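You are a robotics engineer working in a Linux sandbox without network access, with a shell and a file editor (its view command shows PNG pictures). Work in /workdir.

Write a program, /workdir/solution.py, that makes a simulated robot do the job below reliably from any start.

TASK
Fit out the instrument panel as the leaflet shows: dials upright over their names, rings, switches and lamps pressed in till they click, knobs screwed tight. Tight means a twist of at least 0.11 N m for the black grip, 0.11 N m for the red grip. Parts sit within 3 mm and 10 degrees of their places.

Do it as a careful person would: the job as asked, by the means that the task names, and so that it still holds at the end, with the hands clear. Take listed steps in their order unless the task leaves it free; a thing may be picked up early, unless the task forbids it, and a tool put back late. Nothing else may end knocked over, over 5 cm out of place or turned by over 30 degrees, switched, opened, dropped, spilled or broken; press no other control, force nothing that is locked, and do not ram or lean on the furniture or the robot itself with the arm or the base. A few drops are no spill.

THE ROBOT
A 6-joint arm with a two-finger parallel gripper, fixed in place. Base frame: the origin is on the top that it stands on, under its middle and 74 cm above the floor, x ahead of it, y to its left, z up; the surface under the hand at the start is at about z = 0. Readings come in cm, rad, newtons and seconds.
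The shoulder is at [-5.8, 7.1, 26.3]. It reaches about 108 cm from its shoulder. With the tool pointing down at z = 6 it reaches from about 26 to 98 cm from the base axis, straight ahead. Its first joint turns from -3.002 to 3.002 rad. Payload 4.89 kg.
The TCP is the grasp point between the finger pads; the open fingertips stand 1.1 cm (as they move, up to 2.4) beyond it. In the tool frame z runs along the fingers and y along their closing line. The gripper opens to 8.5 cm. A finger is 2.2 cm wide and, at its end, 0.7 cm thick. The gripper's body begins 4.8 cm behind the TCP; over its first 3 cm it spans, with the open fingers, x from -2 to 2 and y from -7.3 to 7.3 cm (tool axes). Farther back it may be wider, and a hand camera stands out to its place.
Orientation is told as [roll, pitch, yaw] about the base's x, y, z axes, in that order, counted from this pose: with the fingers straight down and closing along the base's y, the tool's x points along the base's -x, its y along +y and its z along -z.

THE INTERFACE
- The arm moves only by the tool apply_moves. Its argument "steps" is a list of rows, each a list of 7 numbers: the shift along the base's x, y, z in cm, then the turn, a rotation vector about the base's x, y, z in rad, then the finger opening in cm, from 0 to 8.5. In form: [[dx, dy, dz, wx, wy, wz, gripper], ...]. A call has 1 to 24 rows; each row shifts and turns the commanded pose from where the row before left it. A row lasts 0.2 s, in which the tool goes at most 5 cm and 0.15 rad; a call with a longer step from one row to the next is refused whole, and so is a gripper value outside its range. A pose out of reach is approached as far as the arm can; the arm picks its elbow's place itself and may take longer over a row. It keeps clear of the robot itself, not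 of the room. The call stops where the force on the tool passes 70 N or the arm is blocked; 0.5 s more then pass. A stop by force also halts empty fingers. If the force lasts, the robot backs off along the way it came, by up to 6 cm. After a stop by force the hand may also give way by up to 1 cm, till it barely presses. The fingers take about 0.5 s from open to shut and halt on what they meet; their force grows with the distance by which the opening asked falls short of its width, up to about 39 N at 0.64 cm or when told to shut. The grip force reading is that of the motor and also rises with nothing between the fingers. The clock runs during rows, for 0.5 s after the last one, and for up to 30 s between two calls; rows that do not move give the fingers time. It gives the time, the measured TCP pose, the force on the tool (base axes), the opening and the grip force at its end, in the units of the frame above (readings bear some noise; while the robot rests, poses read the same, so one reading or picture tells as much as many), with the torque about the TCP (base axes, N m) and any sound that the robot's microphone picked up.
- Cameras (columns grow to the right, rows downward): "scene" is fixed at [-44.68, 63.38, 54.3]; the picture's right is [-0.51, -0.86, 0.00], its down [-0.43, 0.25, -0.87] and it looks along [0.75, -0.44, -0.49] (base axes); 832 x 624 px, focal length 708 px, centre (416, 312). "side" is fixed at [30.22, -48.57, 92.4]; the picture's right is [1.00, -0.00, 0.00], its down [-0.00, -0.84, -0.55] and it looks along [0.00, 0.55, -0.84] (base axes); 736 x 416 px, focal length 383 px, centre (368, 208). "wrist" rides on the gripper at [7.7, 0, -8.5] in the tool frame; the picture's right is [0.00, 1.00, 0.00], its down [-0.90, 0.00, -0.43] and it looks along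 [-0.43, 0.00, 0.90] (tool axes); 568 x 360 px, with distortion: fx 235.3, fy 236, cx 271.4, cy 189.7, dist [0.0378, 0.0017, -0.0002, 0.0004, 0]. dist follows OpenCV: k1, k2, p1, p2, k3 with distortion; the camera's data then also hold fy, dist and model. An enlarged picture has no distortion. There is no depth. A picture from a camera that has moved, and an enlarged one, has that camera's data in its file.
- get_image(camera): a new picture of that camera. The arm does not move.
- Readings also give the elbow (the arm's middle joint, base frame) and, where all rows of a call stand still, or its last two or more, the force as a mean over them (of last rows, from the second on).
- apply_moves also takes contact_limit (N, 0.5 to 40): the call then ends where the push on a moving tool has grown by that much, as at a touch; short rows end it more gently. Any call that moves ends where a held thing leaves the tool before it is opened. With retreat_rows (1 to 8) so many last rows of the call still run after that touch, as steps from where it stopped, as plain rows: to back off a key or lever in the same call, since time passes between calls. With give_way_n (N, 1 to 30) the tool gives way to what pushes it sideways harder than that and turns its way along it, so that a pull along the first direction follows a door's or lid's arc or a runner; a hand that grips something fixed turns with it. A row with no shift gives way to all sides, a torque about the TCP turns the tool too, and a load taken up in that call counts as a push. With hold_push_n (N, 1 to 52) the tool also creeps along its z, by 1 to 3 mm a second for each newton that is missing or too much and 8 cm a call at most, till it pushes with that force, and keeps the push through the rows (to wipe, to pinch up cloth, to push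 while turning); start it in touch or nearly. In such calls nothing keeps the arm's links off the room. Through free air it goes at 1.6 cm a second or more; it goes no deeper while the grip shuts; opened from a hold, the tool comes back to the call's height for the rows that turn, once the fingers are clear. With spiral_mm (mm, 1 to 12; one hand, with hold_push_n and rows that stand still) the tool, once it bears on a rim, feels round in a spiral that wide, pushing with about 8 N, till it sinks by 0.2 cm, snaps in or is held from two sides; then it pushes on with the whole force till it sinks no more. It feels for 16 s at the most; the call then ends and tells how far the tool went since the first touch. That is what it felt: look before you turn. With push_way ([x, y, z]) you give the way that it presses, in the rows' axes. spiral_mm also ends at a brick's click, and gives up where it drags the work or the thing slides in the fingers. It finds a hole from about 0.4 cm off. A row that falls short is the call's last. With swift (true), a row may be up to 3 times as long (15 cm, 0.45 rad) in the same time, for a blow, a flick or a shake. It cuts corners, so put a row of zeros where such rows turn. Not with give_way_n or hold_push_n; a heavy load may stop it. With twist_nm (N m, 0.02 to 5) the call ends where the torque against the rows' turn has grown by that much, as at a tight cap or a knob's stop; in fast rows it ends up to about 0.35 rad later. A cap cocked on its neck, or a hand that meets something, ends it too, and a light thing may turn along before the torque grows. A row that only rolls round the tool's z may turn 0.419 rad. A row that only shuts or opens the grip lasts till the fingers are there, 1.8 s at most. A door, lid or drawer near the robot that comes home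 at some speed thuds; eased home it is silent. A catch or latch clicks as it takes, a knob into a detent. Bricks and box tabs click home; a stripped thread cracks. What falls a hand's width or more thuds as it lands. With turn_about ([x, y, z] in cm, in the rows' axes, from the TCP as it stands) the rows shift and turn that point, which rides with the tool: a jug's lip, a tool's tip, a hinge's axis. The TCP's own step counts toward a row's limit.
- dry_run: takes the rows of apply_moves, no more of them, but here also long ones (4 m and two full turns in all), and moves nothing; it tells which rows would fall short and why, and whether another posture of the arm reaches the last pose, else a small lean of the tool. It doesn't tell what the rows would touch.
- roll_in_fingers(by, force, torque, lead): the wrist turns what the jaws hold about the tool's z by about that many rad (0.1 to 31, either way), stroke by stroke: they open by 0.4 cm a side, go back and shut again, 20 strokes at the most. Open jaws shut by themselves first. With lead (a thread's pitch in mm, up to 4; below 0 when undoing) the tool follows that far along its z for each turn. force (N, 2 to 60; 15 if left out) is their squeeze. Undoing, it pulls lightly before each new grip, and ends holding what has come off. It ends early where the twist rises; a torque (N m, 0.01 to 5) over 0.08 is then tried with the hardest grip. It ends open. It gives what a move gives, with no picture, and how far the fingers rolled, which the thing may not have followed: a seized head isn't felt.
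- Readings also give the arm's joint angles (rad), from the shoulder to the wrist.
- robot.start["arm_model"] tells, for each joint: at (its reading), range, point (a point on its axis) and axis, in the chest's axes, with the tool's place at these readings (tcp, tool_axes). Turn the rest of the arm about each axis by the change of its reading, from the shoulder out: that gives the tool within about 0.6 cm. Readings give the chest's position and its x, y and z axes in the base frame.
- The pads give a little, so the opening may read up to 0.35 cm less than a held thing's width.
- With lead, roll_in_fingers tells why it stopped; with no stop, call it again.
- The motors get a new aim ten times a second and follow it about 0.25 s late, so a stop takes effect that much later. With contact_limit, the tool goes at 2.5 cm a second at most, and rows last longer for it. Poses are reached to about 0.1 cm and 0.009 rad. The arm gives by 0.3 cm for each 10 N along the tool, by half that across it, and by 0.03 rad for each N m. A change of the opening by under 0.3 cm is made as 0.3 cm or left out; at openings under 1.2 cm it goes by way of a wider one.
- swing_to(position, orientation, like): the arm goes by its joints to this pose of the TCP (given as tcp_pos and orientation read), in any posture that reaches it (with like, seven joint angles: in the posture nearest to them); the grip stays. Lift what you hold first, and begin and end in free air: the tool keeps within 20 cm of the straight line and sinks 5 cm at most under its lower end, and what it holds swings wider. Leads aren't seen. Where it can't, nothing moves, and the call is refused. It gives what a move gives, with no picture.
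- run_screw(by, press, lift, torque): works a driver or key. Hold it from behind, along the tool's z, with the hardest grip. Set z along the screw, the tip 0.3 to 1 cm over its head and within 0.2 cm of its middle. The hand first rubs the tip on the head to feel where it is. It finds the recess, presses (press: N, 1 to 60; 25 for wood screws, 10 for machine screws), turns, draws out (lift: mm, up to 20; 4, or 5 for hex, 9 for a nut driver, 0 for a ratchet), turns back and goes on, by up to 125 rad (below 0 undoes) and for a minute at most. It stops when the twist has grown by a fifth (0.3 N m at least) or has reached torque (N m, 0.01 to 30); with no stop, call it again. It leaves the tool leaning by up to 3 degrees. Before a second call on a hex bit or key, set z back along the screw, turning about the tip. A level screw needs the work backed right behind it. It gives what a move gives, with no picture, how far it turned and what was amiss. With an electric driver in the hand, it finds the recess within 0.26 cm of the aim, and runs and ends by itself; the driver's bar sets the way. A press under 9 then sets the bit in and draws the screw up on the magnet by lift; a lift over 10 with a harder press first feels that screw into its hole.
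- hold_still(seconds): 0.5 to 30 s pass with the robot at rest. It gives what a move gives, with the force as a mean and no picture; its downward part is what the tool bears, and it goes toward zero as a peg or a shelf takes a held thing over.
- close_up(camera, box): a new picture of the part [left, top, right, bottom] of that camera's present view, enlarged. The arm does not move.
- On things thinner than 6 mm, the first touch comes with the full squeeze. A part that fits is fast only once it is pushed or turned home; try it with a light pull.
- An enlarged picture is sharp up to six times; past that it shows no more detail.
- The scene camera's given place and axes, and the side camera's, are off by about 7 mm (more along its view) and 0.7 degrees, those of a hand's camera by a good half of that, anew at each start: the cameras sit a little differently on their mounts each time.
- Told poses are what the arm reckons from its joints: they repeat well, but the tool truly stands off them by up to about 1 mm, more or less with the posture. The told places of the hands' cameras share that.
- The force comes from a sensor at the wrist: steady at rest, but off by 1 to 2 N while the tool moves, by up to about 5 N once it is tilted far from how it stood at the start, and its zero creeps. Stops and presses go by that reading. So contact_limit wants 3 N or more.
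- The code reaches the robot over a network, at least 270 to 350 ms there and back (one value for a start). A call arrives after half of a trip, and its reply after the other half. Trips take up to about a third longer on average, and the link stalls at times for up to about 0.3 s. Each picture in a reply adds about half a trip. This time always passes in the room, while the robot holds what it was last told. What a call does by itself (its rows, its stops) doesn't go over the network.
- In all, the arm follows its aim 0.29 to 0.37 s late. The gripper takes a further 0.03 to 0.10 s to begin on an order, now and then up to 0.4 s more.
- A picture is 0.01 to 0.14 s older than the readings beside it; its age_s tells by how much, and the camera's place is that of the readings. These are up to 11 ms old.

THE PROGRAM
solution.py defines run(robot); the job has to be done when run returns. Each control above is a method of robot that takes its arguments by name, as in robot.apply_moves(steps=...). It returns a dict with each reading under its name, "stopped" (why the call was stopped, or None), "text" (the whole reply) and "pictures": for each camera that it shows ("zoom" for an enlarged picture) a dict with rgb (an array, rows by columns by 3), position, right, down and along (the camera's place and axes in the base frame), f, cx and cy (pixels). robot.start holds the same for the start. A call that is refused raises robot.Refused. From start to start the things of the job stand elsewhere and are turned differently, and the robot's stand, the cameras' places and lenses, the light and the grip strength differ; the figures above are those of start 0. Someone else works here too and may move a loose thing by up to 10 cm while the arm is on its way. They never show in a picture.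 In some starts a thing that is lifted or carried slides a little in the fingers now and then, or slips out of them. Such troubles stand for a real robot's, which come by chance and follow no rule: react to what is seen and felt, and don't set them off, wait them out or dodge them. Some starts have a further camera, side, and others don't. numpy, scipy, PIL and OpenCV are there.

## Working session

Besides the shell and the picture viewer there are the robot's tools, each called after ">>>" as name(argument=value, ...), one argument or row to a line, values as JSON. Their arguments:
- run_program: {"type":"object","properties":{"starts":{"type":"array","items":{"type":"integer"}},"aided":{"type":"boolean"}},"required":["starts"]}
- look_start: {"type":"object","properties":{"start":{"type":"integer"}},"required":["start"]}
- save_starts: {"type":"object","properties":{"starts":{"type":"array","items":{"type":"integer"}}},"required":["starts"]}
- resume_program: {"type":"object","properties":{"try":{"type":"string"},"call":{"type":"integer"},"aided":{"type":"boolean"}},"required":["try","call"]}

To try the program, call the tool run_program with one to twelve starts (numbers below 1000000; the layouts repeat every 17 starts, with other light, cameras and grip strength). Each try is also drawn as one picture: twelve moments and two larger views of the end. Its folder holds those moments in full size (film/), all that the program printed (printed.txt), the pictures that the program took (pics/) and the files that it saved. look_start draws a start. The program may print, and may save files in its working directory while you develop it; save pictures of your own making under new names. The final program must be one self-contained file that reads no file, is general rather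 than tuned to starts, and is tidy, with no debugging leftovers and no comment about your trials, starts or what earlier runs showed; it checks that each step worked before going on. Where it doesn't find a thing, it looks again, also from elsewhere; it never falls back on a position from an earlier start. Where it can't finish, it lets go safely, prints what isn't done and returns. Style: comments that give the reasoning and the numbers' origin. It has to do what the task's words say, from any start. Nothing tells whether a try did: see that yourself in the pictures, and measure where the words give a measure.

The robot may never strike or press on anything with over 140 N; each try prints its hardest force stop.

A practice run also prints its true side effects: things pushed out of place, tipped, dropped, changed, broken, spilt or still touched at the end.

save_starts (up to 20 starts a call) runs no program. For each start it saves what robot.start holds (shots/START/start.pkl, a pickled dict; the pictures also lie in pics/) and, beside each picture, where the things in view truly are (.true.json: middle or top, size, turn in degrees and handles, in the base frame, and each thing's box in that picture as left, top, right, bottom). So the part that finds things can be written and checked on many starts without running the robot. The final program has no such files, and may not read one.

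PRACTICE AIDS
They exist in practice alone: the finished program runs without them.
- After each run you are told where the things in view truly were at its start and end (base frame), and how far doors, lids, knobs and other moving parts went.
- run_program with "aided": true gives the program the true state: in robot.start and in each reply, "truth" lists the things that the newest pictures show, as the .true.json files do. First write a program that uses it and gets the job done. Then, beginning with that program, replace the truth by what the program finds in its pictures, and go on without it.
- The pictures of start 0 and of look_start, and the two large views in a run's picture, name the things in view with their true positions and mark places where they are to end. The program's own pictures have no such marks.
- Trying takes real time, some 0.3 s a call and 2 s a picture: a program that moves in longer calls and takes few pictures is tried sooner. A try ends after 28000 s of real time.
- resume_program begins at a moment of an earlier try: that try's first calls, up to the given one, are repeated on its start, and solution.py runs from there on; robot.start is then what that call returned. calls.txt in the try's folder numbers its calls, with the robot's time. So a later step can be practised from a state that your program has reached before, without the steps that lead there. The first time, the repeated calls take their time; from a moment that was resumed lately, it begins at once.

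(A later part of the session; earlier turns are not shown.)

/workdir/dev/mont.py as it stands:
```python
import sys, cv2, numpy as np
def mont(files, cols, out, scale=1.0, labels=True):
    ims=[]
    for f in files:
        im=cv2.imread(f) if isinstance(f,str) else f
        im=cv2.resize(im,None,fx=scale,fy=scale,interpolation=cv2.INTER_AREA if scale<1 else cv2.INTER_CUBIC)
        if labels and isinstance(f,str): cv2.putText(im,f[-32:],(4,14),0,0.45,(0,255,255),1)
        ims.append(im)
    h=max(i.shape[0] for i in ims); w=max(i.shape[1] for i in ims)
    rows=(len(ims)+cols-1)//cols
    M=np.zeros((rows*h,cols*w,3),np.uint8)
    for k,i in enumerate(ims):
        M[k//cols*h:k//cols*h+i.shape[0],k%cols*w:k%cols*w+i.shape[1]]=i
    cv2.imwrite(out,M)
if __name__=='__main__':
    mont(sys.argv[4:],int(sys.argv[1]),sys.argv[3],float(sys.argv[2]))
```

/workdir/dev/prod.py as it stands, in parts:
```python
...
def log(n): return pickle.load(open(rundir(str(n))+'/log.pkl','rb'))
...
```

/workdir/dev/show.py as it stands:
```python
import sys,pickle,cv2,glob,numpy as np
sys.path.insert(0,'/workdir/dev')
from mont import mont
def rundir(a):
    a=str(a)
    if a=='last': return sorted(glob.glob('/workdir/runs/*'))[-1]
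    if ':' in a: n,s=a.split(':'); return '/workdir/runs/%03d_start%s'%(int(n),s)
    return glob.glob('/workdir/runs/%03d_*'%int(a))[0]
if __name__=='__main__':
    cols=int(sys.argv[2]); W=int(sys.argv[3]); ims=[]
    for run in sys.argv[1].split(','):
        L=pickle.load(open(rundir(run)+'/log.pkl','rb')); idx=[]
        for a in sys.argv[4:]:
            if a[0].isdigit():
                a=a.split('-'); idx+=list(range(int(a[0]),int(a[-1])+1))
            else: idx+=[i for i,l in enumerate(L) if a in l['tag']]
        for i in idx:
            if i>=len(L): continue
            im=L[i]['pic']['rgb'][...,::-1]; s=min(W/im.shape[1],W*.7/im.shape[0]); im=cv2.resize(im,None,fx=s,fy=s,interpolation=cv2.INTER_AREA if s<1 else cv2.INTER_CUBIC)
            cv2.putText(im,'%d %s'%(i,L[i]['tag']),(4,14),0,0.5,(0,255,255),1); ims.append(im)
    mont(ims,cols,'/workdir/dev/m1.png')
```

```bash
cd /workdir; show(){ awk -v a="$2" -v b="$3" '$0~a{p=1} p{print} p&&$0~b{exit}' runs/037_start$1/short.txt | cut -c1-125 | uniq | head -${4:-30}; echo ---; }; show 0 "toggle 798" "GAVE UP" 50; show 0 "green lens 1385" "GAVE UP" 22; show 0 "black knob 1708" "GAVE UP" 20; show 3 "toggle 711" "GAVE UP" 10; show 3 "starter key 1983" "GAVE UP" 12; show 4 "green lens 1515" "GAVE UP" 10; show 10 "black knob 1274" "GAVE UP" 26
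```

```text
toggle 798.9 -1 #436
  swing True 
  seen toggle [-0.02  0.  ] 0.0 0.80
  grip True lean 0.2 posture 1 gap 1.68
  DROP at [24.3 16.5 13.1]
  !! fit dropped
  put away 0.77
toggle 844.3 1 #460
  fallen toggle 63 3 22 [24.3 21.2  5. ] tilt 76 score 0.56 true ([24.2, 21.2, 4.9], 78)
  fallen toggle 66 3 5 [24.3 21.3  4.9] tilt 80 score 0.65 true ([24.2, 21.2, 4.9], 78)
  swing True 
  grip True lean -0.2 posture -1 gap 2.4
  shove from z 8.25
  spiral from z 7.14
  !! insert it did not go into its seat
  !! fit it did not go into its seat
  put away 2.4
toggle 1000.4 -1 #514
  swing True 
  fallen toggle 69 3 10 [ 1.2 32.2  0.9] tilt 82 score 0.57 true ([1.1, 32.1, 0.9], 78)
  fallen toggle 72 3 5 [ 1.2 32.2  0.9] tilt 82 score 0.65 true ([1.1, 32.1, 0.9], 78)
  swing True 
  grip True lean 0.5 posture -1 gap 2.4
  shove from z 8.50
  spiral from z 8.37
  !! insert it did not go into its seat
  !! fit it did not go into its seat
  put away 2.4
  GAVE UP toggle
---
green lens 1385.5 1 #681
  seen green lens [-0.02  0.12] 0.0 0.78
  DROP at [34.  13.5 13.3]
  !! fit dropped
  put away 0.77
green lens 1414.4 1 #700
  fallen green lens 83 3 12 [33.7 24.6  5. ] tilt 60 score 0.18 true []
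  fallen green lens 86 3 9 [33.3 12.8  5.8] tilt 154 score 0.21 true []
  fallen green lens 89 3 12 [34.5 14.2  4.7] tilt 144 score 0.20 true []
  fallen green lens 92 3 9 [32.6 10.9  6.6] tilt 146 score 0.27 true []
  fallen green lens 95 3 8 [57.   1.1  0.9] tilt 95 score 0.35 true ([57.2, 0.3, 0.9], 95)
  fallen green lens 98 3 3 [57.1  1.1  0.8] tilt 98 score 0.57 true ([57.2, 0.3, 0.9], 95)
  fallen green lens 101 3 1 [57.1  1.1  0.8] tilt 99 score 0.52 true ([57.2, 0.3, 0.9], 95)
  fallen green lens 104 3 3 [57.1  1.1  0.8] tilt 98 score 0.59 true ([57.2, 0.3, 0.9], 95)
  !! recover it has fallen where it cannot be gripped
  !! fit it has fallen where it cannot be gripped
green lens 1622.5 1 #778
  fallen green lens 107 3 1 [57.1  1.1  0.8] tilt 99 score 0.52 true ([57.2, 0.3, 0.9], 95)
  fallen green lens 110 3 3 [57.1  1.1  0.9] tilt 97 score 0.58 true ([57.2, 0.3, 0.9], 95)
  fallen green lens 113 3 1 [57.   1.1  0.8] tilt 98 score 0.52 true ([57.2, 0.3, 0.9], 95)
  fallen green lens 116 3 3 [57.1  1.1  0.9] tilt 97 score 0.56 true ([57.2, 0.3, 0.9], 95)
  !! recover it has fallen where it cannot be gripped
---
black knob 1708.5 1 #816
  swing True 
  seen black knob [0. 0.] 0.0 0.71
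  grip True lean 0.0 posture -1 gap 2.59
  DROP at [25.6 15.7 11.6]
  !! fit dropped
  put away 1.61
black knob 1760.3 -1 #840
  swing True 
  fallen black knob 121 3 12 [36.2 18.   5.3] tilt 82 score 0.23 true []
  fallen black knob 124 3 12 [36.7 17.2  4.9] tilt 174 score 0.26 true []
  fallen black knob 128 3 12 [36.7 17.1  5.2] tilt 90 score 0.34 true []
  fallen black knob 131 3 3 [36.6 16.9  5.2] tilt 90 score 0.44 true []
  fallen black knob 134 3 12 [36.7 17.2  5.3] tilt 84 score 0.31 true []
  fallen black knob 137 3 3 [36.6 16.9  5.2] tilt 89 score 0.44 true []
  !! recover it has fallen where it cannot be gripped
  !! fit it has fallen where it cannot be gripped
black knob 1955.1 1 #911
  fallen black knob 140 3 12 [37.3 18.   5.2] tilt 130 score 0.23 true []
  fallen black knob 143 3 12 [36.7 17.1  5.2] tilt 88 score 0.34 true []
---
toggle 711.4 -1 #407
  swing True 
  seen toggle [0.   0.02] 0.0 0.83
  DROP at [ 59.5 -23.5   9.5]
  !! fit dropped
  put away 0.76
toggle 751.3 1 #431
  fallen toggle 65 3 17 [ 66.2 -25.1   4.8] tilt 92 score 0.46 true ([66.2, -25.1, 4.9], 90)
  fallen toggle 68 3 5 [ 66.2 -25.1   4.8] tilt 90 score 0.48 true ([66.2, -25.1, 4.9], 90)
  fallen toggle 71 3 18 [ 66.2 -25.1   4.8] tilt 92 score 0.43 true ([66.2, -25.1, 4.9], 90)
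---
starter key 1983.7 1 #852
  seen starter key [-0.02  0.12] 0.0 0.83
  DROP at [ 37.3 -34.1  13.8]
  !! fit dropped
  put away 0.0
starter key 2009.4 1 #871
  fallen starter key 134 3 12 [ 30.5 -36.7   1.2] tilt 88 score 0.52 true ([30.5, -35.9, 1.2], 90)
  fallen starter key 137 3 3 [ 30.5 -36.7   1.2] tilt 88 score 0.66 true ([30.5, -35.9, 1.2], 90)
  fallen starter key 140 3 12 [ 30.5 -36.7   1.2] tilt 88 score 0.60 true ([30.5, -35.9, 1.2], 90)
  fallen starter key 143 3 3 [ 30.5 -36.7   1.2] tilt 87 score 0.65 true ([30.5, -35.9, 1.2], 90)
  !! recover it has fallen where it cannot be gripped
  !! fit it has fallen where it cannot be gripped
---
green lens 1515.0 -1 #760
  seen green lens [-0.04 -0.08] 0.0 0.80
  grip True lean 0.0 posture -1 gap 1.68
  DROP at [33.5  5.6  9.7]
  !! fit dropped
  put away 0.77
green lens 1543.8 -1 #779
  swing True 
  fallen green lens 99 3 12 [36.4 -1.3  4.8] tilt 91 score 0.42 true ([35.9, -0.6, 4.9], 95)
  fallen green lens 102 3 3 [36.5 -1.2  4.8] tilt 93 score 0.51 true ([35.9, -0.6, 4.9], 95)
---
black knob 1274.7 1 #651
  seen black knob [-0.02  0.02] 0.0 0.67
  DROP at [28.  60.4 11. ]
  !! fit dropped
  put away 1.6
black knob 1306.5 1 #668
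  fallen black knob 91 3 12 [36.9 62.1  5.5] tilt 62 score 0.20 true []
  fallen black knob 94 3 12 [28.6 65.7  6.6] tilt 121 score 0.21 true []
  fallen black knob 97 3 12 [35.4 46.4  5.5] tilt 52 score 0.23 true []
  fallen black knob 100 3 12 [45.8 65.4  4.5] tilt 82 score 0.24 true []
  fallen black knob 103 3 12 [35.5 46.7  5.4] tilt 30 score 0.27 true []
  fallen black knob 106 3 2 [21.1 62.9  8.3] tilt 41 score 0.20 true []
  fallen black knob 109 3 3 [-2.2 39.1  7.1] tilt 40 score 0.23 true []
  fallen black knob 112 3 9 [34.4 80.9  7.8] tilt 58 score 0.24 true []
  fallen black knob 115 3 12 [44.2 92.9  1.4] tilt 86 score 0.27 true []
  fallen black knob 118 3 12 [35.1 44.6  5.4] tilt 73 score 0.18 true []
  search 1 False 2
  !! fit it was not found
black knob 1687.9 1 #814
  fallen black knob 138 3 12 [40.8 53.9  5.5] tilt 59 score 0.24 true []
  fallen black knob 141 3 12 [31.7 50.3  9.7] tilt 83 score 0.18 true []
  fallen black knob 144 3 12 [35.4 46.5  4.9] tilt 171 score 0.30 true []
  fallen black knob 147 3 3 [35.3 46.7  5.2] tilt 92 score 0.43 true []
  fallen black knob 150 3 12 [43.3 42.1  5.5] tilt 59 score 0.27 true []
  fallen black knob 153 3 12 [35.4 46.5  4.9] tilt 171 score 0.31 true []
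  fallen black knob 156 3 3 [35.4 46.6  5.3] tilt 24 score 0.27 true []
---
```

```bash
cd /workdir/dev; python3 show.py 37:0 3 540 66 67 68 98 99 100 131 132 133 >/dev/null; cp m1.png m2.png; python3 - <<'EOF'
from prod import *
ims=[]
for r,ids in (('37:3',(68,69,137,138)),('37:4',(102,103)),('37:10',(147,148,149))):
    L=log(r)
    ims+=[cv2.resize(L[i]['pic']['rgb'][...,::-1],(540,342)) for i in ids]
cv2.imwrite('m1.png',np.vstack([np.hstack(ims[i:i+3]) for i in range(0,9,3)]))
EOF
```

```text
(no output)
```

View /workdir/dev/m2.png

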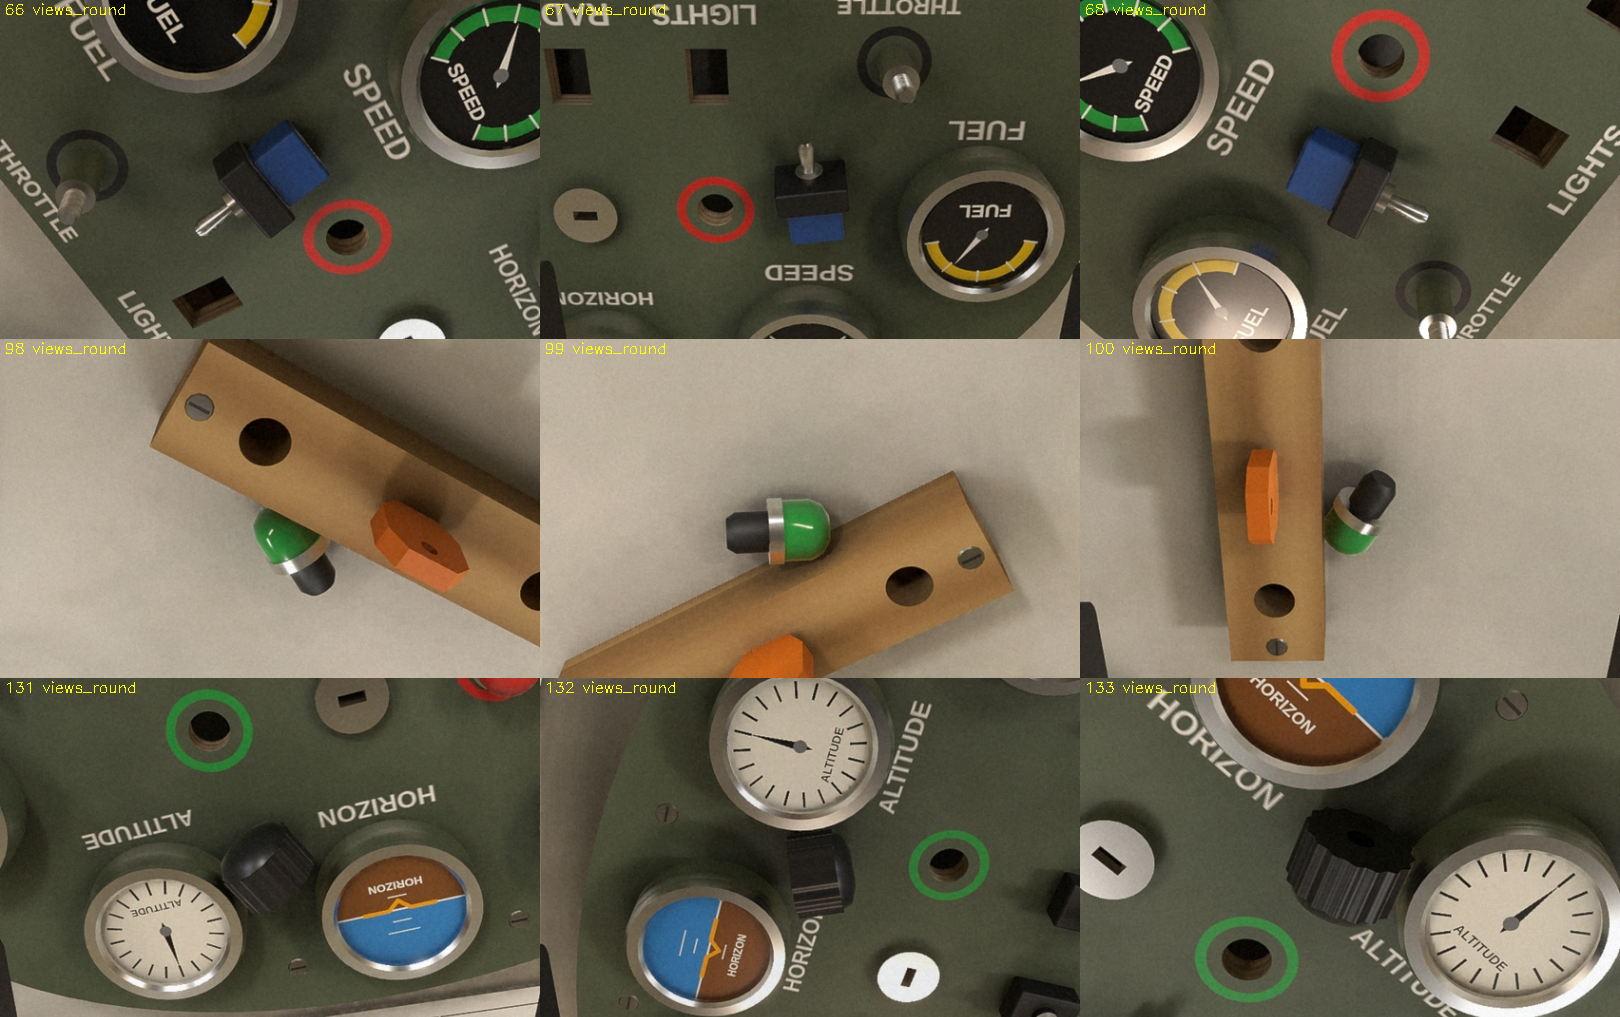

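View /workdir/dev/m1.png

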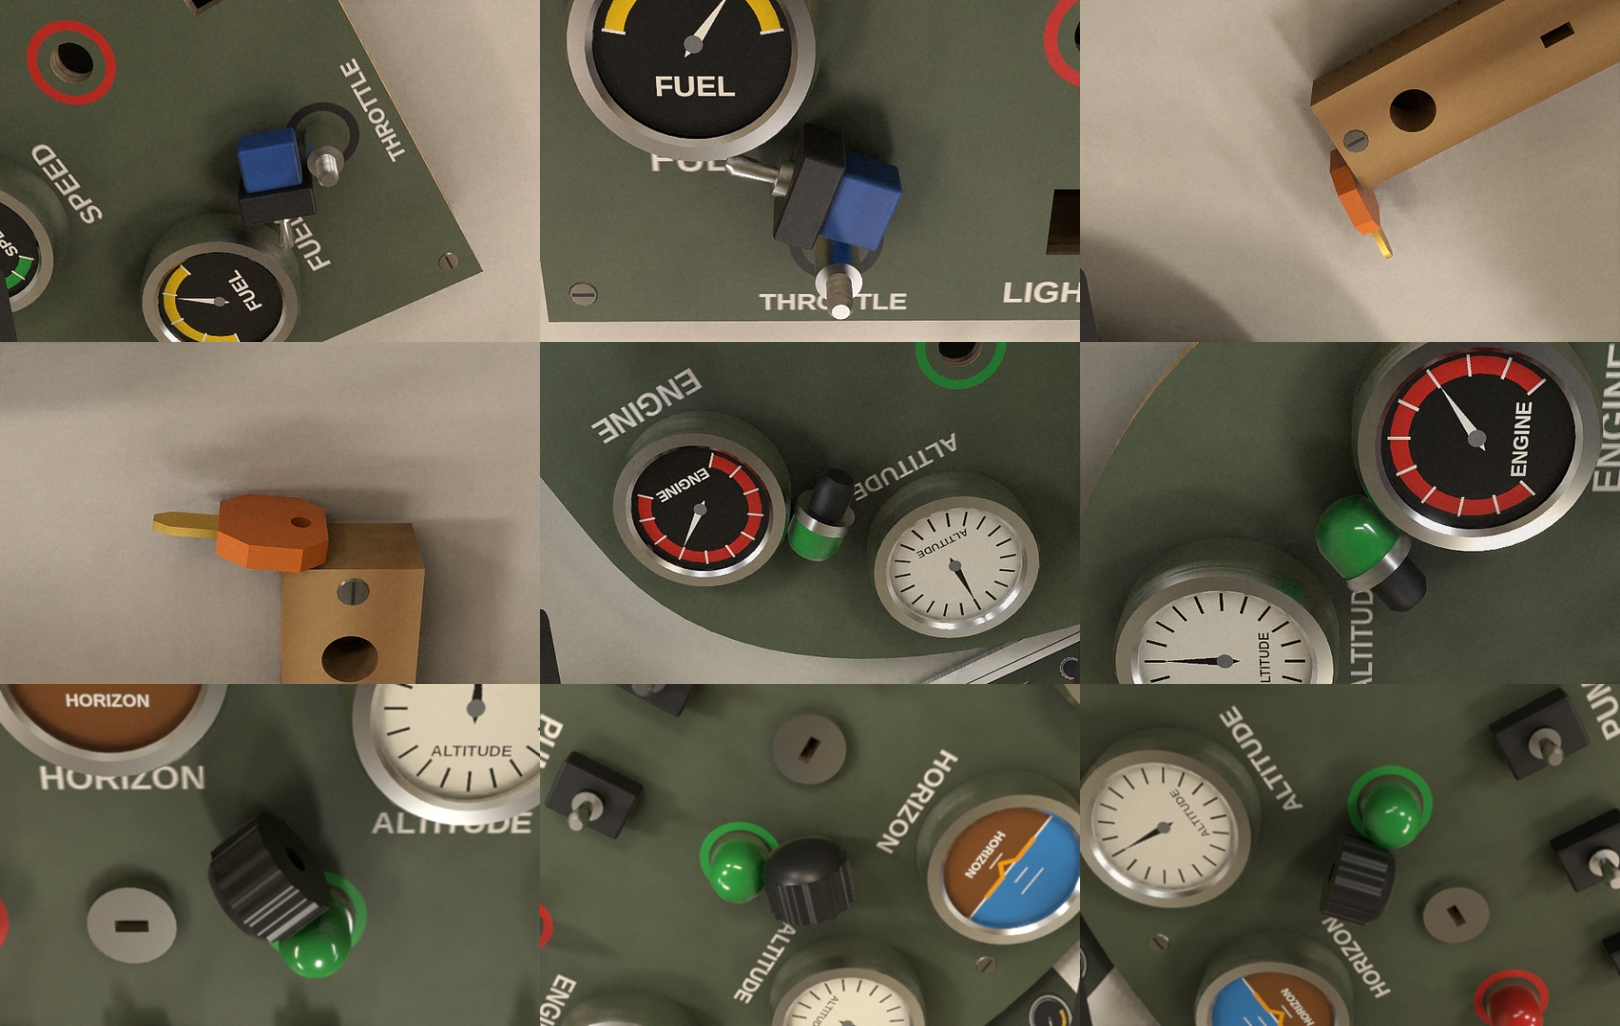

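```bash
cd /workdir; for s in 3 4 14; do awk '/^toggle/{p=1} /lens/{p=0} p' runs/037_start$s/short.txt | grep -A7 "fallen toggle.* 5 \[" | grep -v "fallen\|^--" | head -12 | cut -c1-90 | tr '\n' ';'; echo; done; awk '/fallen toggle 66/{p=1} p{print} p&&/put away/{exit}' runs/037_start0/trace.txt | grep -v "hop\|follow" | cut -c1-200 | tail -24;  awk '/fallen toggle 72/{p=1} p{print} p&&/put away/{exit}' runs/037_start0/trace.txt | grep -v "hop\|follow" | cut -c1-200 | tail -16; ls dev | tr '\n' ' '
```

```text
toggle 880.2 1 #469;  GAVE UP toggle;toggle 1028.3 1 #508;  seen toggle [-0.02  0.02] 0.0 0.83;  in 0.09 [ 0.05 -0.  ]  ;  pressed 37;  grip True lean -0.65 posture 1 gap 2.4;  in 0.13 [-0.05 -0.  ]  ;  pressed 24;

  grip True lean -0.5 posture 1 gap 2.42;  in 0.07 [ 0.04 -0.02]  ;  pressed 24;
#499 apply g/settle t 957.1 p [22.96, 17.36, 8.81] o [0.007, 1.196, 2.358] F [0.4, 0.0, -0.8] T [-0.09, -0.03, -0.12] gap 2.4 34.4 
#500 apply g/settle t 958.5 p [22.92, 17.53, 8.78] o [0.007, 1.196, 2.358] F [0.7, -0.7, -0.9] T [-0.05, -0.01, -0.07] gap 2.4 34.3 
#501 apply g/touch_down t 963.1 p [22.9, 18.46, 8.25] o [-0.019, 1.192, 2.335] F [0.9, -0.6, -1.7] T [-0.13, -0.09, -0.1] gap 2.4 34.4 {'contact_limit': 5}
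    >> the forearm leant on something, up to 78 N
    >> hardest press of base, trunk or arm so far: 77 N
    >> stopped in row 15: the arm was blocked (forearm on something outside); the commanded pose is now the measured one
==   shove from z 8.25
#502 apply g/insert t 965.0 p [22.92, 18.47, 7.14] o [-0.011, 1.189, 2.344] F [0.81, -0.93, 0.14] T [-0.01, 0.13, -0.02] gap 2.4 35.1 {'hold_push_n': 10, 'push_way': [0, 0, -1]}
    >> hardest press of base, trunk or arm so far: 77 N
==   spiral from z 7.14
#503 apply g/insert t 970.8 p [22.81, 18.45, 6.87] o [-0.03, 1.203, 2.383] F [-1.97, -2.52, 5.65] T [-0.12, -0.09, -0.05] gap 2.4 34.4 {'hold_push_n': 10, 'push_way': [0, 0, -1], 'spiral_mm': 5}
    >> the tool went since the first touch: [-0.11, -0.02, -0.26]
    >> the forearm leant on something, up to 68 N
    >> hardest press of base, trunk or arm so far: 77 N
    >> stopped in row 5: the arm was blocked (forearm on something outside); the commanded pose is now the measured one
#504 apply g/ease t 972.2 p [22.81, 18.46, 6.9] o [-0.011, 1.204, 2.401] F [0.0, -0.2, -1.4] T [-0.16, -0.11, -0.08] gap 2.4 34.9 
    >> the forearm leant on something, up to 15 N
    >> hardest press of base, trunk or arm so far: 77 N
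#505 apply g/rise t 973.6 p [22.84, 18.4, 8.83] o [-0.007, 1.204, 2.405] F [0.6, 0.0, -2.0] T [-0.2, -0.12, -0.12] gap 2.4 34.4 
    >> the forearm leant on something, up to 13 N
    >> hardest press of base, trunk or arm so far: 77 N
==   !! insert it did not go into its seat
==   !! fit it did not go into its seat
==   put away 2.4
    >> hardest press of base, trunk or arm so far: 77 N
    >> stopped in row 8: the force on the tool changed by as much as was asked
==   shove from z 8.50
#564 apply g/insert t 1135.9 p [25.49, 14.94, 8.37] o [0.0, -0.913, 2.358] F [3.44, -0.19, 8.42] T [-2.08, -2.12, 2.04] gap 2.4 34.9 {'hold_push_n': 10, 'push_way': [0, 0, -1]}
    >> hardest press of base, trunk or arm so far: 77 N
==   spiral from z 8.37
#565 apply g/insert t 1147.3 p [25.57, 14.85, 8.33] o [0.002, -0.9, 2.356] F [4.05, 0.14, 10.59] T [0.09, 0.0, 0.07] gap 2.4 34.9 {'hold_push_n': 10, 'push_way': [0, 0, -1], 'spiral_mm': 5}
    >> hardest press of base, trunk or arm so far: 77 N
    >> stopped in row 5: the force on the tool passed its limit at 83 N (the readings are from after the stop); the commanded pose is now the measured one
#566 apply g/ease t 1148.7 p [25.55, 14.89, 8.57] o [0.002, -0.908, 2.355] F [2.1, -1.2, 2.5] T [-0.06, -0.02, 0.16] gap 2.4 35.2 
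    >> hardest press of base, trunk or arm so far: 77 N
#567 apply g/rise t 1150.1 p [25.53, 14.88, 9.32] o [0.002, -0.908, 2.355] F [2.4, -1.5, 1.8] T [0.02, 0.06, 0.17] gap 2.4 35.3 
    >> hardest press of base, trunk or arm so far: 77 N
==   !! insert it did not go into its seat
==   !! fit it did not go into its seat
==   put away 2.4
base.py cal1.pkl devlog.py drops.py ends.py exp1.py exp10.py exp11.py exp12.py exp13.py exp2.py exp3.py exp4.py exp5.py exp6.py exp7.py exp8.py exp9.py fake.py fall1.py fits.py ft.py fv.py held.py jcal.py jcal2.py k22.py kin.py lay.py lens.py m1.png m2.png m3.png mont.py odd.sh post.py prod.py pt.py ringcases.pkl ringdata.py ringdial.py ringdial2.py ringreach.py ringreach2.py run.py show.py slides.py stress.py summ.py t1.py t10.py t11.py t12.py t13.py t14.py t15.py t16.py t17.py t18.py t19.py t2.py t20.py t21.py t22.py t3.py t4.py t5.py t6.py t7.py t8.py t9.py vis.py 
```

```bash
cd /workdir; ls; wc -l src/*.py; cat src/20_arm.py
```

```text
bak
build.sh
dev
pics
runs
shots
solution.py
src
start0
   148 src/10_geom.py
   296 src/20_arm.py
   196 src/25_room.py
   142 src/30_panel.py
   314 src/40_parts.py
   144 src/45_fallen.py
   220 src/50_bench.py
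   565 src/60_fitter.py
    18 src/70_job.py
  2043 total


# ---------------------------------------------------------------------------------------------
# The arm
# ---------------------------------------------------------------------------------------------

OPEN = 8.5
ROW_SHIFT, ROW_TURN, ROWS = 4.6, 0.14, 24   # a little under the interface's limits for a row
USUAL, FLIPPED = 1, -1                      # the wrist's two postures: the sign of its middle joint
MAST = (-8.0, -17.0)                        # the mast on the robot's own stand
# What the readings may be off by, with the sizes that are stated for it: the hand camera's place and
# turn in its own axes, then the zeros of the four joints between the first and the last.
ERROR_SIZES = np.array([0.4] * 3 + [0.007] * 3 + [0.003] * 4)


def tip_reach(gap):
    """How far the fingertips stand beyond the TCP, as felt by touching the bench."""
    return float(np.interp(gap, [0, 1.8, 3.0, 5.0, 6.5, 8.5], [2.35, 2.35, 2.28, 2.0, 1.7, 1.08]))


class Kinematics:
    """Closed-form joint angles, with the lengths taken from the robot's own arm model."""

    def __init__(self, start):
        model = start["arm_model"]
        chest = np.array(start["chest position"])
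        point, axis = np.array(model["point"]) + chest, np.array(model["axis"])
        side = axis[1]

        def length(a, b):
            d = point[b] - point[a]
            return np.linalg.norm(d - side * (d @ side))

        self.shoulder = point[0]
        self.upper, self.fore = length(1, 3), length(3, 4)
        self.offset = (point[5] - point[0]) @ side
        self.wrist, self.hand = abs(axis[5:7] @ (np.array(model["tcp"]) + chest - point[5]))
        self.low, self.high = np.array(model["range"]).T
        self.tall = []      # solids high enough for the forearm and the wrist to meet

    def radius(self, p):
        return float(np.linalg.norm(p[:2] - self.shoulder[:2]))

    def bearing(self, p):
        return float(np.arctan2(p[1] - self.shoulder[1], p[0] - self.shoulder[0]))

    def joints(self, pose, posture):
        """The seven joint readings for a pose, or None if the links cannot span it."""
        along = pose.R[:, 2]
        centre = pose.p - self.hand * along
        if self.radius(centre) <= self.offset:
            return None
        q1 = self.bearing(centre) - np.arcsin(self.offset / self.radius(centre))
        out, side = at_height(unit(q1), 0.0), at_height(unit(q1 + np.pi / 2), 0.0)
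        link = posture * np.cross(along, side)
        link /= np.linalg.norm(link) + 1e-9
        end = centre - self.wrist * link - self.shoulder
        x, z = end @ out, end[2]
        cos3 = (x * x + z * z - self.upper ** 2 - self.fore ** 2) / (2 * self.upper * self.fore)
        if abs(cos3) > 1:
            return None
        q3 = np.arccos(cos3)
        q2 = np.arctan2(x, z) - np.arctan2(self.fore * np.sin(q3), self.upper + self.fore * cos3)
        middle = (self.low[4] + self.high[4]) / 2
        q4 = middle + wrap(q2 + q3 - np.arctan2(-link[2], link @ out) - middle)
        q5 = np.arctan2(along @ np.cross(side, link), along @ side)
        q6 = np.arctan2(-pose.R[:, 0] @ np.cross(along, link), -pose.R[:, 0] @ link)
        return np.array([q1, q2, 0.0, q3, q4, q5, q6])

    def place(self, q):
        """TCP and tool axes for joint readings."""
        out, side = at_height(unit(q[0]), 0.0), at_height(unit(q[0] + np.pi / 2), 0.0)
        up = np.array([0.0, 0.0, 1.0])
        pitch = q[1] + q[3] - q[4]
        link = out * np.cos(pitch) - up * np.sin(pitch)
        along = side * np.cos(q[5]) + np.cross(side, link) * np.sin(q[5])
        x = -link * np.cos(q[6]) - np.cross(along, link) * np.sin(q[6])
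        p = (self.shoulder + self.upper * (out * np.sin(q[1]) + up * np.cos(q[1]))
             + self.fore * (out * np.sin(q[1] + q[3]) + up * np.cos(q[1] + q[3]))
             + self.offset * side + self.wrist * link + self.hand * along)
        return p, np.stack([x, np.cross(along, x), along], 1)

    def stands_off(self, q, errors):
        """The level shift and the turn that take the tool from its told pose to its true one."""
        (p, R), (true_p, true_R) = self.place(q), self.place(q + np.insert(errors[6:], [0, 1, 4], 0.0))
        return at_height(true_p - p, 0.0), true_R @ R.T

    def allows(self, pose, posture, spare=0.0):
        """Joint readings if the pose is within the joints' ranges, with the arm off itself and the room.

        By dry runs, the forearm meets the shoulder once the elbow is bent beyond 2.79 rad, and
        the wrist does once its centre is within 19 to 20 cm of the first axis.  An elbow of at
        least 0.25 rad leaves some stretch for small corrections."""
        q = self.joints(pose, posture)
        if q is None or not 0.25 + spare <= q[3] <= 2.77 - spare / 4:
            return None
        if self.radius(pose.p - self.hand * pose.R[:, 2]) < 20.0 + 4 * spare:
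            return None
        margin = np.array([0.05, 0.05, 0.0, 0.0, 0.04, 0.05, 0.13]) + spare * np.array([1, 1, 0, 0, 0.3, 1, 1])
        if ((q < self.low + margin) | (q > self.high - margin)).any():
            return None
        out, side, up = turn3(q[0]).T
        elbow = self.shoulder + self.upper * (out * np.sin(q[1]) + up * np.cos(q[1]))
        # Leaning back, the upper arm (radius 6.5) may meet the mast (radius 3.5) on the stand.
        upper = np.linspace(self.shoulder, elbow, 5)[:, None] + np.array([0.0, 7.0, 14.0])[:, None] * side
        if np.linalg.norm(upper[..., :2] - MAST, axis=-1).min() < 10.5:
            return None
        # The forearm's end and the wrist (radius 5.5) are level with the top of the leaflet when the hand is low.
        fore = out * np.sin(q[1] + q[3]) + up * np.cos(q[1] + q[3])
        wrist = elbow + self.fore * fore + np.r_[np.array([-3.0, 2.0, 8.0, self.offset])[:, None] * side, [-7 * fore, -14 * fore]]
        return q if all(solid.distance(wrist).min() > 6.5 + 8 * spare for solid in self.tall) else None


class HandView(View):
    """A picture from the hand camera, taken as the arm stands now."""

    def __init__(self, picture, arm):
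        super().__init__(picture)
        self.kin, self.joints, self.gap = arm.kin, np.array(arm.reading["joint angles"]), arm.width
        self.told_c, self.told_R = self.c, self.R
        self.tool_R = self.R @ arm.camera_axes.T
        self.tool_p = self.c - self.tool_R @ arm.camera_at
        self.correct(arm.errors)

    def correct(self, errors):
        self.shift, turn = self.kin.stands_off(self.joints, errors)
        self.c = self.tool_p + self.shift + turn @ (self.told_c + self.told_R @ errors[:3] - self.tool_p)
        self.R = turn @ self.told_R @ Rotation.from_rotvec(errors[3:6]).as_matrix()
        return self

    @cached_property
    def hand(self):
        """The pixels that the fingers and the gripper's body take up."""
        mask = np.zeros(self.rgb.shape[:2], np.uint8)
        reach, half = tip_reach(self.gap), self.gap / 2
        pad = [(x, y, z) for x in (-1.15, 1.15) for y in (half - 0.03, half + 1.45) for z in (reach + 0.05, reach - 4)]
        link = [(x, y, z) for x in (-2, 2) for y, z in ((half, reach - 3.7), (half + 3.3, reach - 4), (7, -7), (0, -7))]
        body = [(x, y, z) for x in (-2.1, 2.1) for y in (0, 4) for z in (-4.6, -7)]
        for corners in (pad, link, body):
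            for side in (1, -1):
                uv = self.project(np.array(corners) * [1, side, 1] @ self.tool_R.T + self.tool_p + self.shift)
                cv2.fillConvexPoly(mask, cv2.convexHull(np.clip(uv, -9e3, 9e3).round().astype(np.int32)), 255)
        return mask

    def in_sight(self, points):
        return super().in_sight(points) & (sample(self.hand, self.project(points)) == 0)


class Arm:
    """Moves the tool to absolute poses and keeps the latest readings."""

    def __init__(self, robot):
        self.robot, self.reading = robot, robot.start
        self.kin = Kinematics(robot.start)
        self.gap = min(OPEN, robot.start["finger_gap"])
        self.errors, self.shift = np.zeros(len(ERROR_SIZES)), np.zeros(3)
        self.aim_p, self.aim_R = self.p, self.R
        self.heard = ""
        camera = View(robot.start["pictures"]["wrist"])
        self.camera_at = self.R.T @ (camera.c - self.p)
        self.camera_axes = self.R.T @ camera.R

    @property
    def p(self):
        return np.array(self.reading["tcp_pos"], float) + self.shift

    @property
    def R(self):
        return tool_axes(self.reading["orientation"])

    @property
    def force(self):
        return np.array(self.reading.get("mean force", self.reading["contact_force"]), float)

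    @property
    def width(self):
        return self.reading["finger_gap"]

    @property
    def posture(self):
        return USUAL if self.reading["joint angles"][5] > 0 else FLIPPED

    @property
    def pose(self):
        """The commanded pose."""
        heading = np.arctan2(-self.aim_R[0, 1], self.aim_R[1, 1])
        lean = np.arctan2(self.aim_R[2, 0], -self.aim_R[2, 2])
        return Pose(self.aim_p, heading, lean)

    def ask(self, name, **arguments):
        try:
            return getattr(self.robot, name)(**arguments)
        except self.robot.Refused as refusal:
            raise Trouble(f"{name} was refused ({refusal})") from None

    def call(self, name, **arguments):
        reply = self.ask(name, **arguments)
        self.reading = reply
        self.heard += reply["text"]
        self.correct(self.errors)
        return reply

    def correct(self, errors):
        """Counts the measured and the commanded place from where the tool truly stands."""
        shift, _ = self.kin.stands_off(np.array(self.reading["joint angles"]), errors)
        self.aim_p = self.aim_p + shift - self.shift
        self.errors, self.shift = errors, shift

    def resync(self):
        self.aim_p, self.aim_R = self.p, self.R

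    def rows(self, rows, **options):
        """Runs rows of any number; True if they all ran as asked.

        Rows count from the commanded pose, which the replies don't tell, so it is tracked here.
        Under load it lies beyond the measured one by the arm's give: 0.3 cm for 10 N along the
        tool.  A reading in free air that is off by more than the arm's accuracy resets it."""
        for first in range(0, len(rows), ROWS):
            part = np.array(rows[first:first + ROWS], float)
            before = self.aim_p
            reply = self.call("apply_moves", steps=part.tolist(), **options)
            self.gap = part[-1, 6]
            self.aim_p = self.aim_p + part[:, :3].sum(0)
            for row in part:
                self.aim_R = Rotation.from_rotvec(row[3:6]).as_matrix() @ self.aim_R
            if "on the row's line" in reply["text"] and not part[:, 3:6].any() and part[:, :3].any():
                way = (self.aim_p - before) / np.linalg.norm(self.aim_p - before)
                self.aim_p = before + way * ((self.p - before) @ way)
            elif reply["stopped"] or "out of reach" in reply["text"]:
                self.resync()
            elif "hold_push_n" in options:
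                self.aim_p = self.p - [0, 0, 0.03 * self.force[2]]
            elif np.linalg.norm(self.force) < 3 and not part[-1, :6].any():
                if np.linalg.norm(self.p - self.aim_p) > 0.16:
                    self.aim_p = self.p
                if Rotation.from_matrix(self.R @ self.aim_R.T).magnitude() > 0.016:
                    self.aim_R = self.R
            if reply["stopped"] or "out of reach" in reply["text"]:
                return False
        return True

    def in_reach(self, route, then=(), gap=None):
        """Asks the robot whether it can follow a route, thinned out to fit one call, and then more poses."""
        picks = np.unique(np.linspace(len(route) - 1, 0, min(len(route), ROWS - len(then))).round().astype(int))
        rows, p, R = [], self.aim_p, self.aim_R
        for pose in [route[i] for i in picks] + list(then):
            rows.append([*(pose.p - p), *Rotation.from_matrix(pose.R @ R.T).as_rotvec(), self.gap if gap is None else gap])
            p, R = pose.p, pose.R
        return "fall short" not in self.ask("dry_run", steps=np.array(rows).tolist())["text"]

    def rows_through(self, poses, gap=None, step=ROW_SHIFT):
        """Rows from the commanded pose through the given poses, each leg a straight line."""
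        gap = self.gap if gap is None else gap
        rows, p, R = [], self.aim_p, self.aim_R
        for pose in poses:
            shift, turn = pose.p - p, Rotation.from_matrix(pose.R @ R.T).as_rotvec()
            count = int(max(1, np.ceil(np.linalg.norm(shift) / step), np.ceil(np.linalg.norm(turn) / ROW_TURN)))
            rows += [[*(shift / count), *(turn / count), gap]] * count
            p, R = pose.p, pose.R
        return rows

    def still(self, count=1, gap=None):
        return [[0, 0, 0, 0, 0, 0, self.gap if gap is None else gap]] * count

    def go(self, *poses, gap=None, step=ROW_SHIFT, rest=1, **options):
        return self.rows(self.rows_through(poses, gap, step) + self.still(rest, gap), **options)

    def jaws(self, gap):
        self.rows(self.still(3, gap))

    def settle(self, pose, within=0.035):
        """Goes to a pose close by, and takes out what the joints' friction leaves over."""
        self.go(pose)
        for _ in range(2):
            miss = pose.p - self.p
            if not within < np.linalg.norm(miss[:2]) < 0.5:
                break
            self.rows([[miss[0], miss[1], 0, 0, 0, 0, self.gap]] + self.still())

    def view_from(self, pose):
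        """The hand camera as it would stand at a pose, without a picture."""
        right, down, along = (pose.R @ self.camera_axes).T
        return HandView(dict(self.robot.start["pictures"]["wrist"], position=pose.p - self.shift + pose.R @ self.camera_at,
                             right=right, down=down, along=along), self)

    def look(self, around=None):
        """A picture from the hand camera; enlarged to hold the given points, if any."""
        if around is None:
            return HandView(self.ask("get_image", camera="wrist")["pictures"]["wrist"], self)
        whole = self.view_from(self.pose)
        uv = np.clip(whole.project(around).reshape(-1, 2), 0, whole.size)
        # The picture keeps its shape, and gains no detail past six times.
        half = whole.size * np.clip((np.ptp(uv, axis=0) / whole.size).max(), 1 / 6, 0.9) / 2
        middle = np.clip((uv.min(0) + uv.max(0)) / 2, half, whole.size - half)
        box = [int(round(v)) for v in (*(middle - half), *(middle + half))]
        return HandView(self.ask("close_up", camera="wrist", box=box)["pictures"]["zoom"], self)
```

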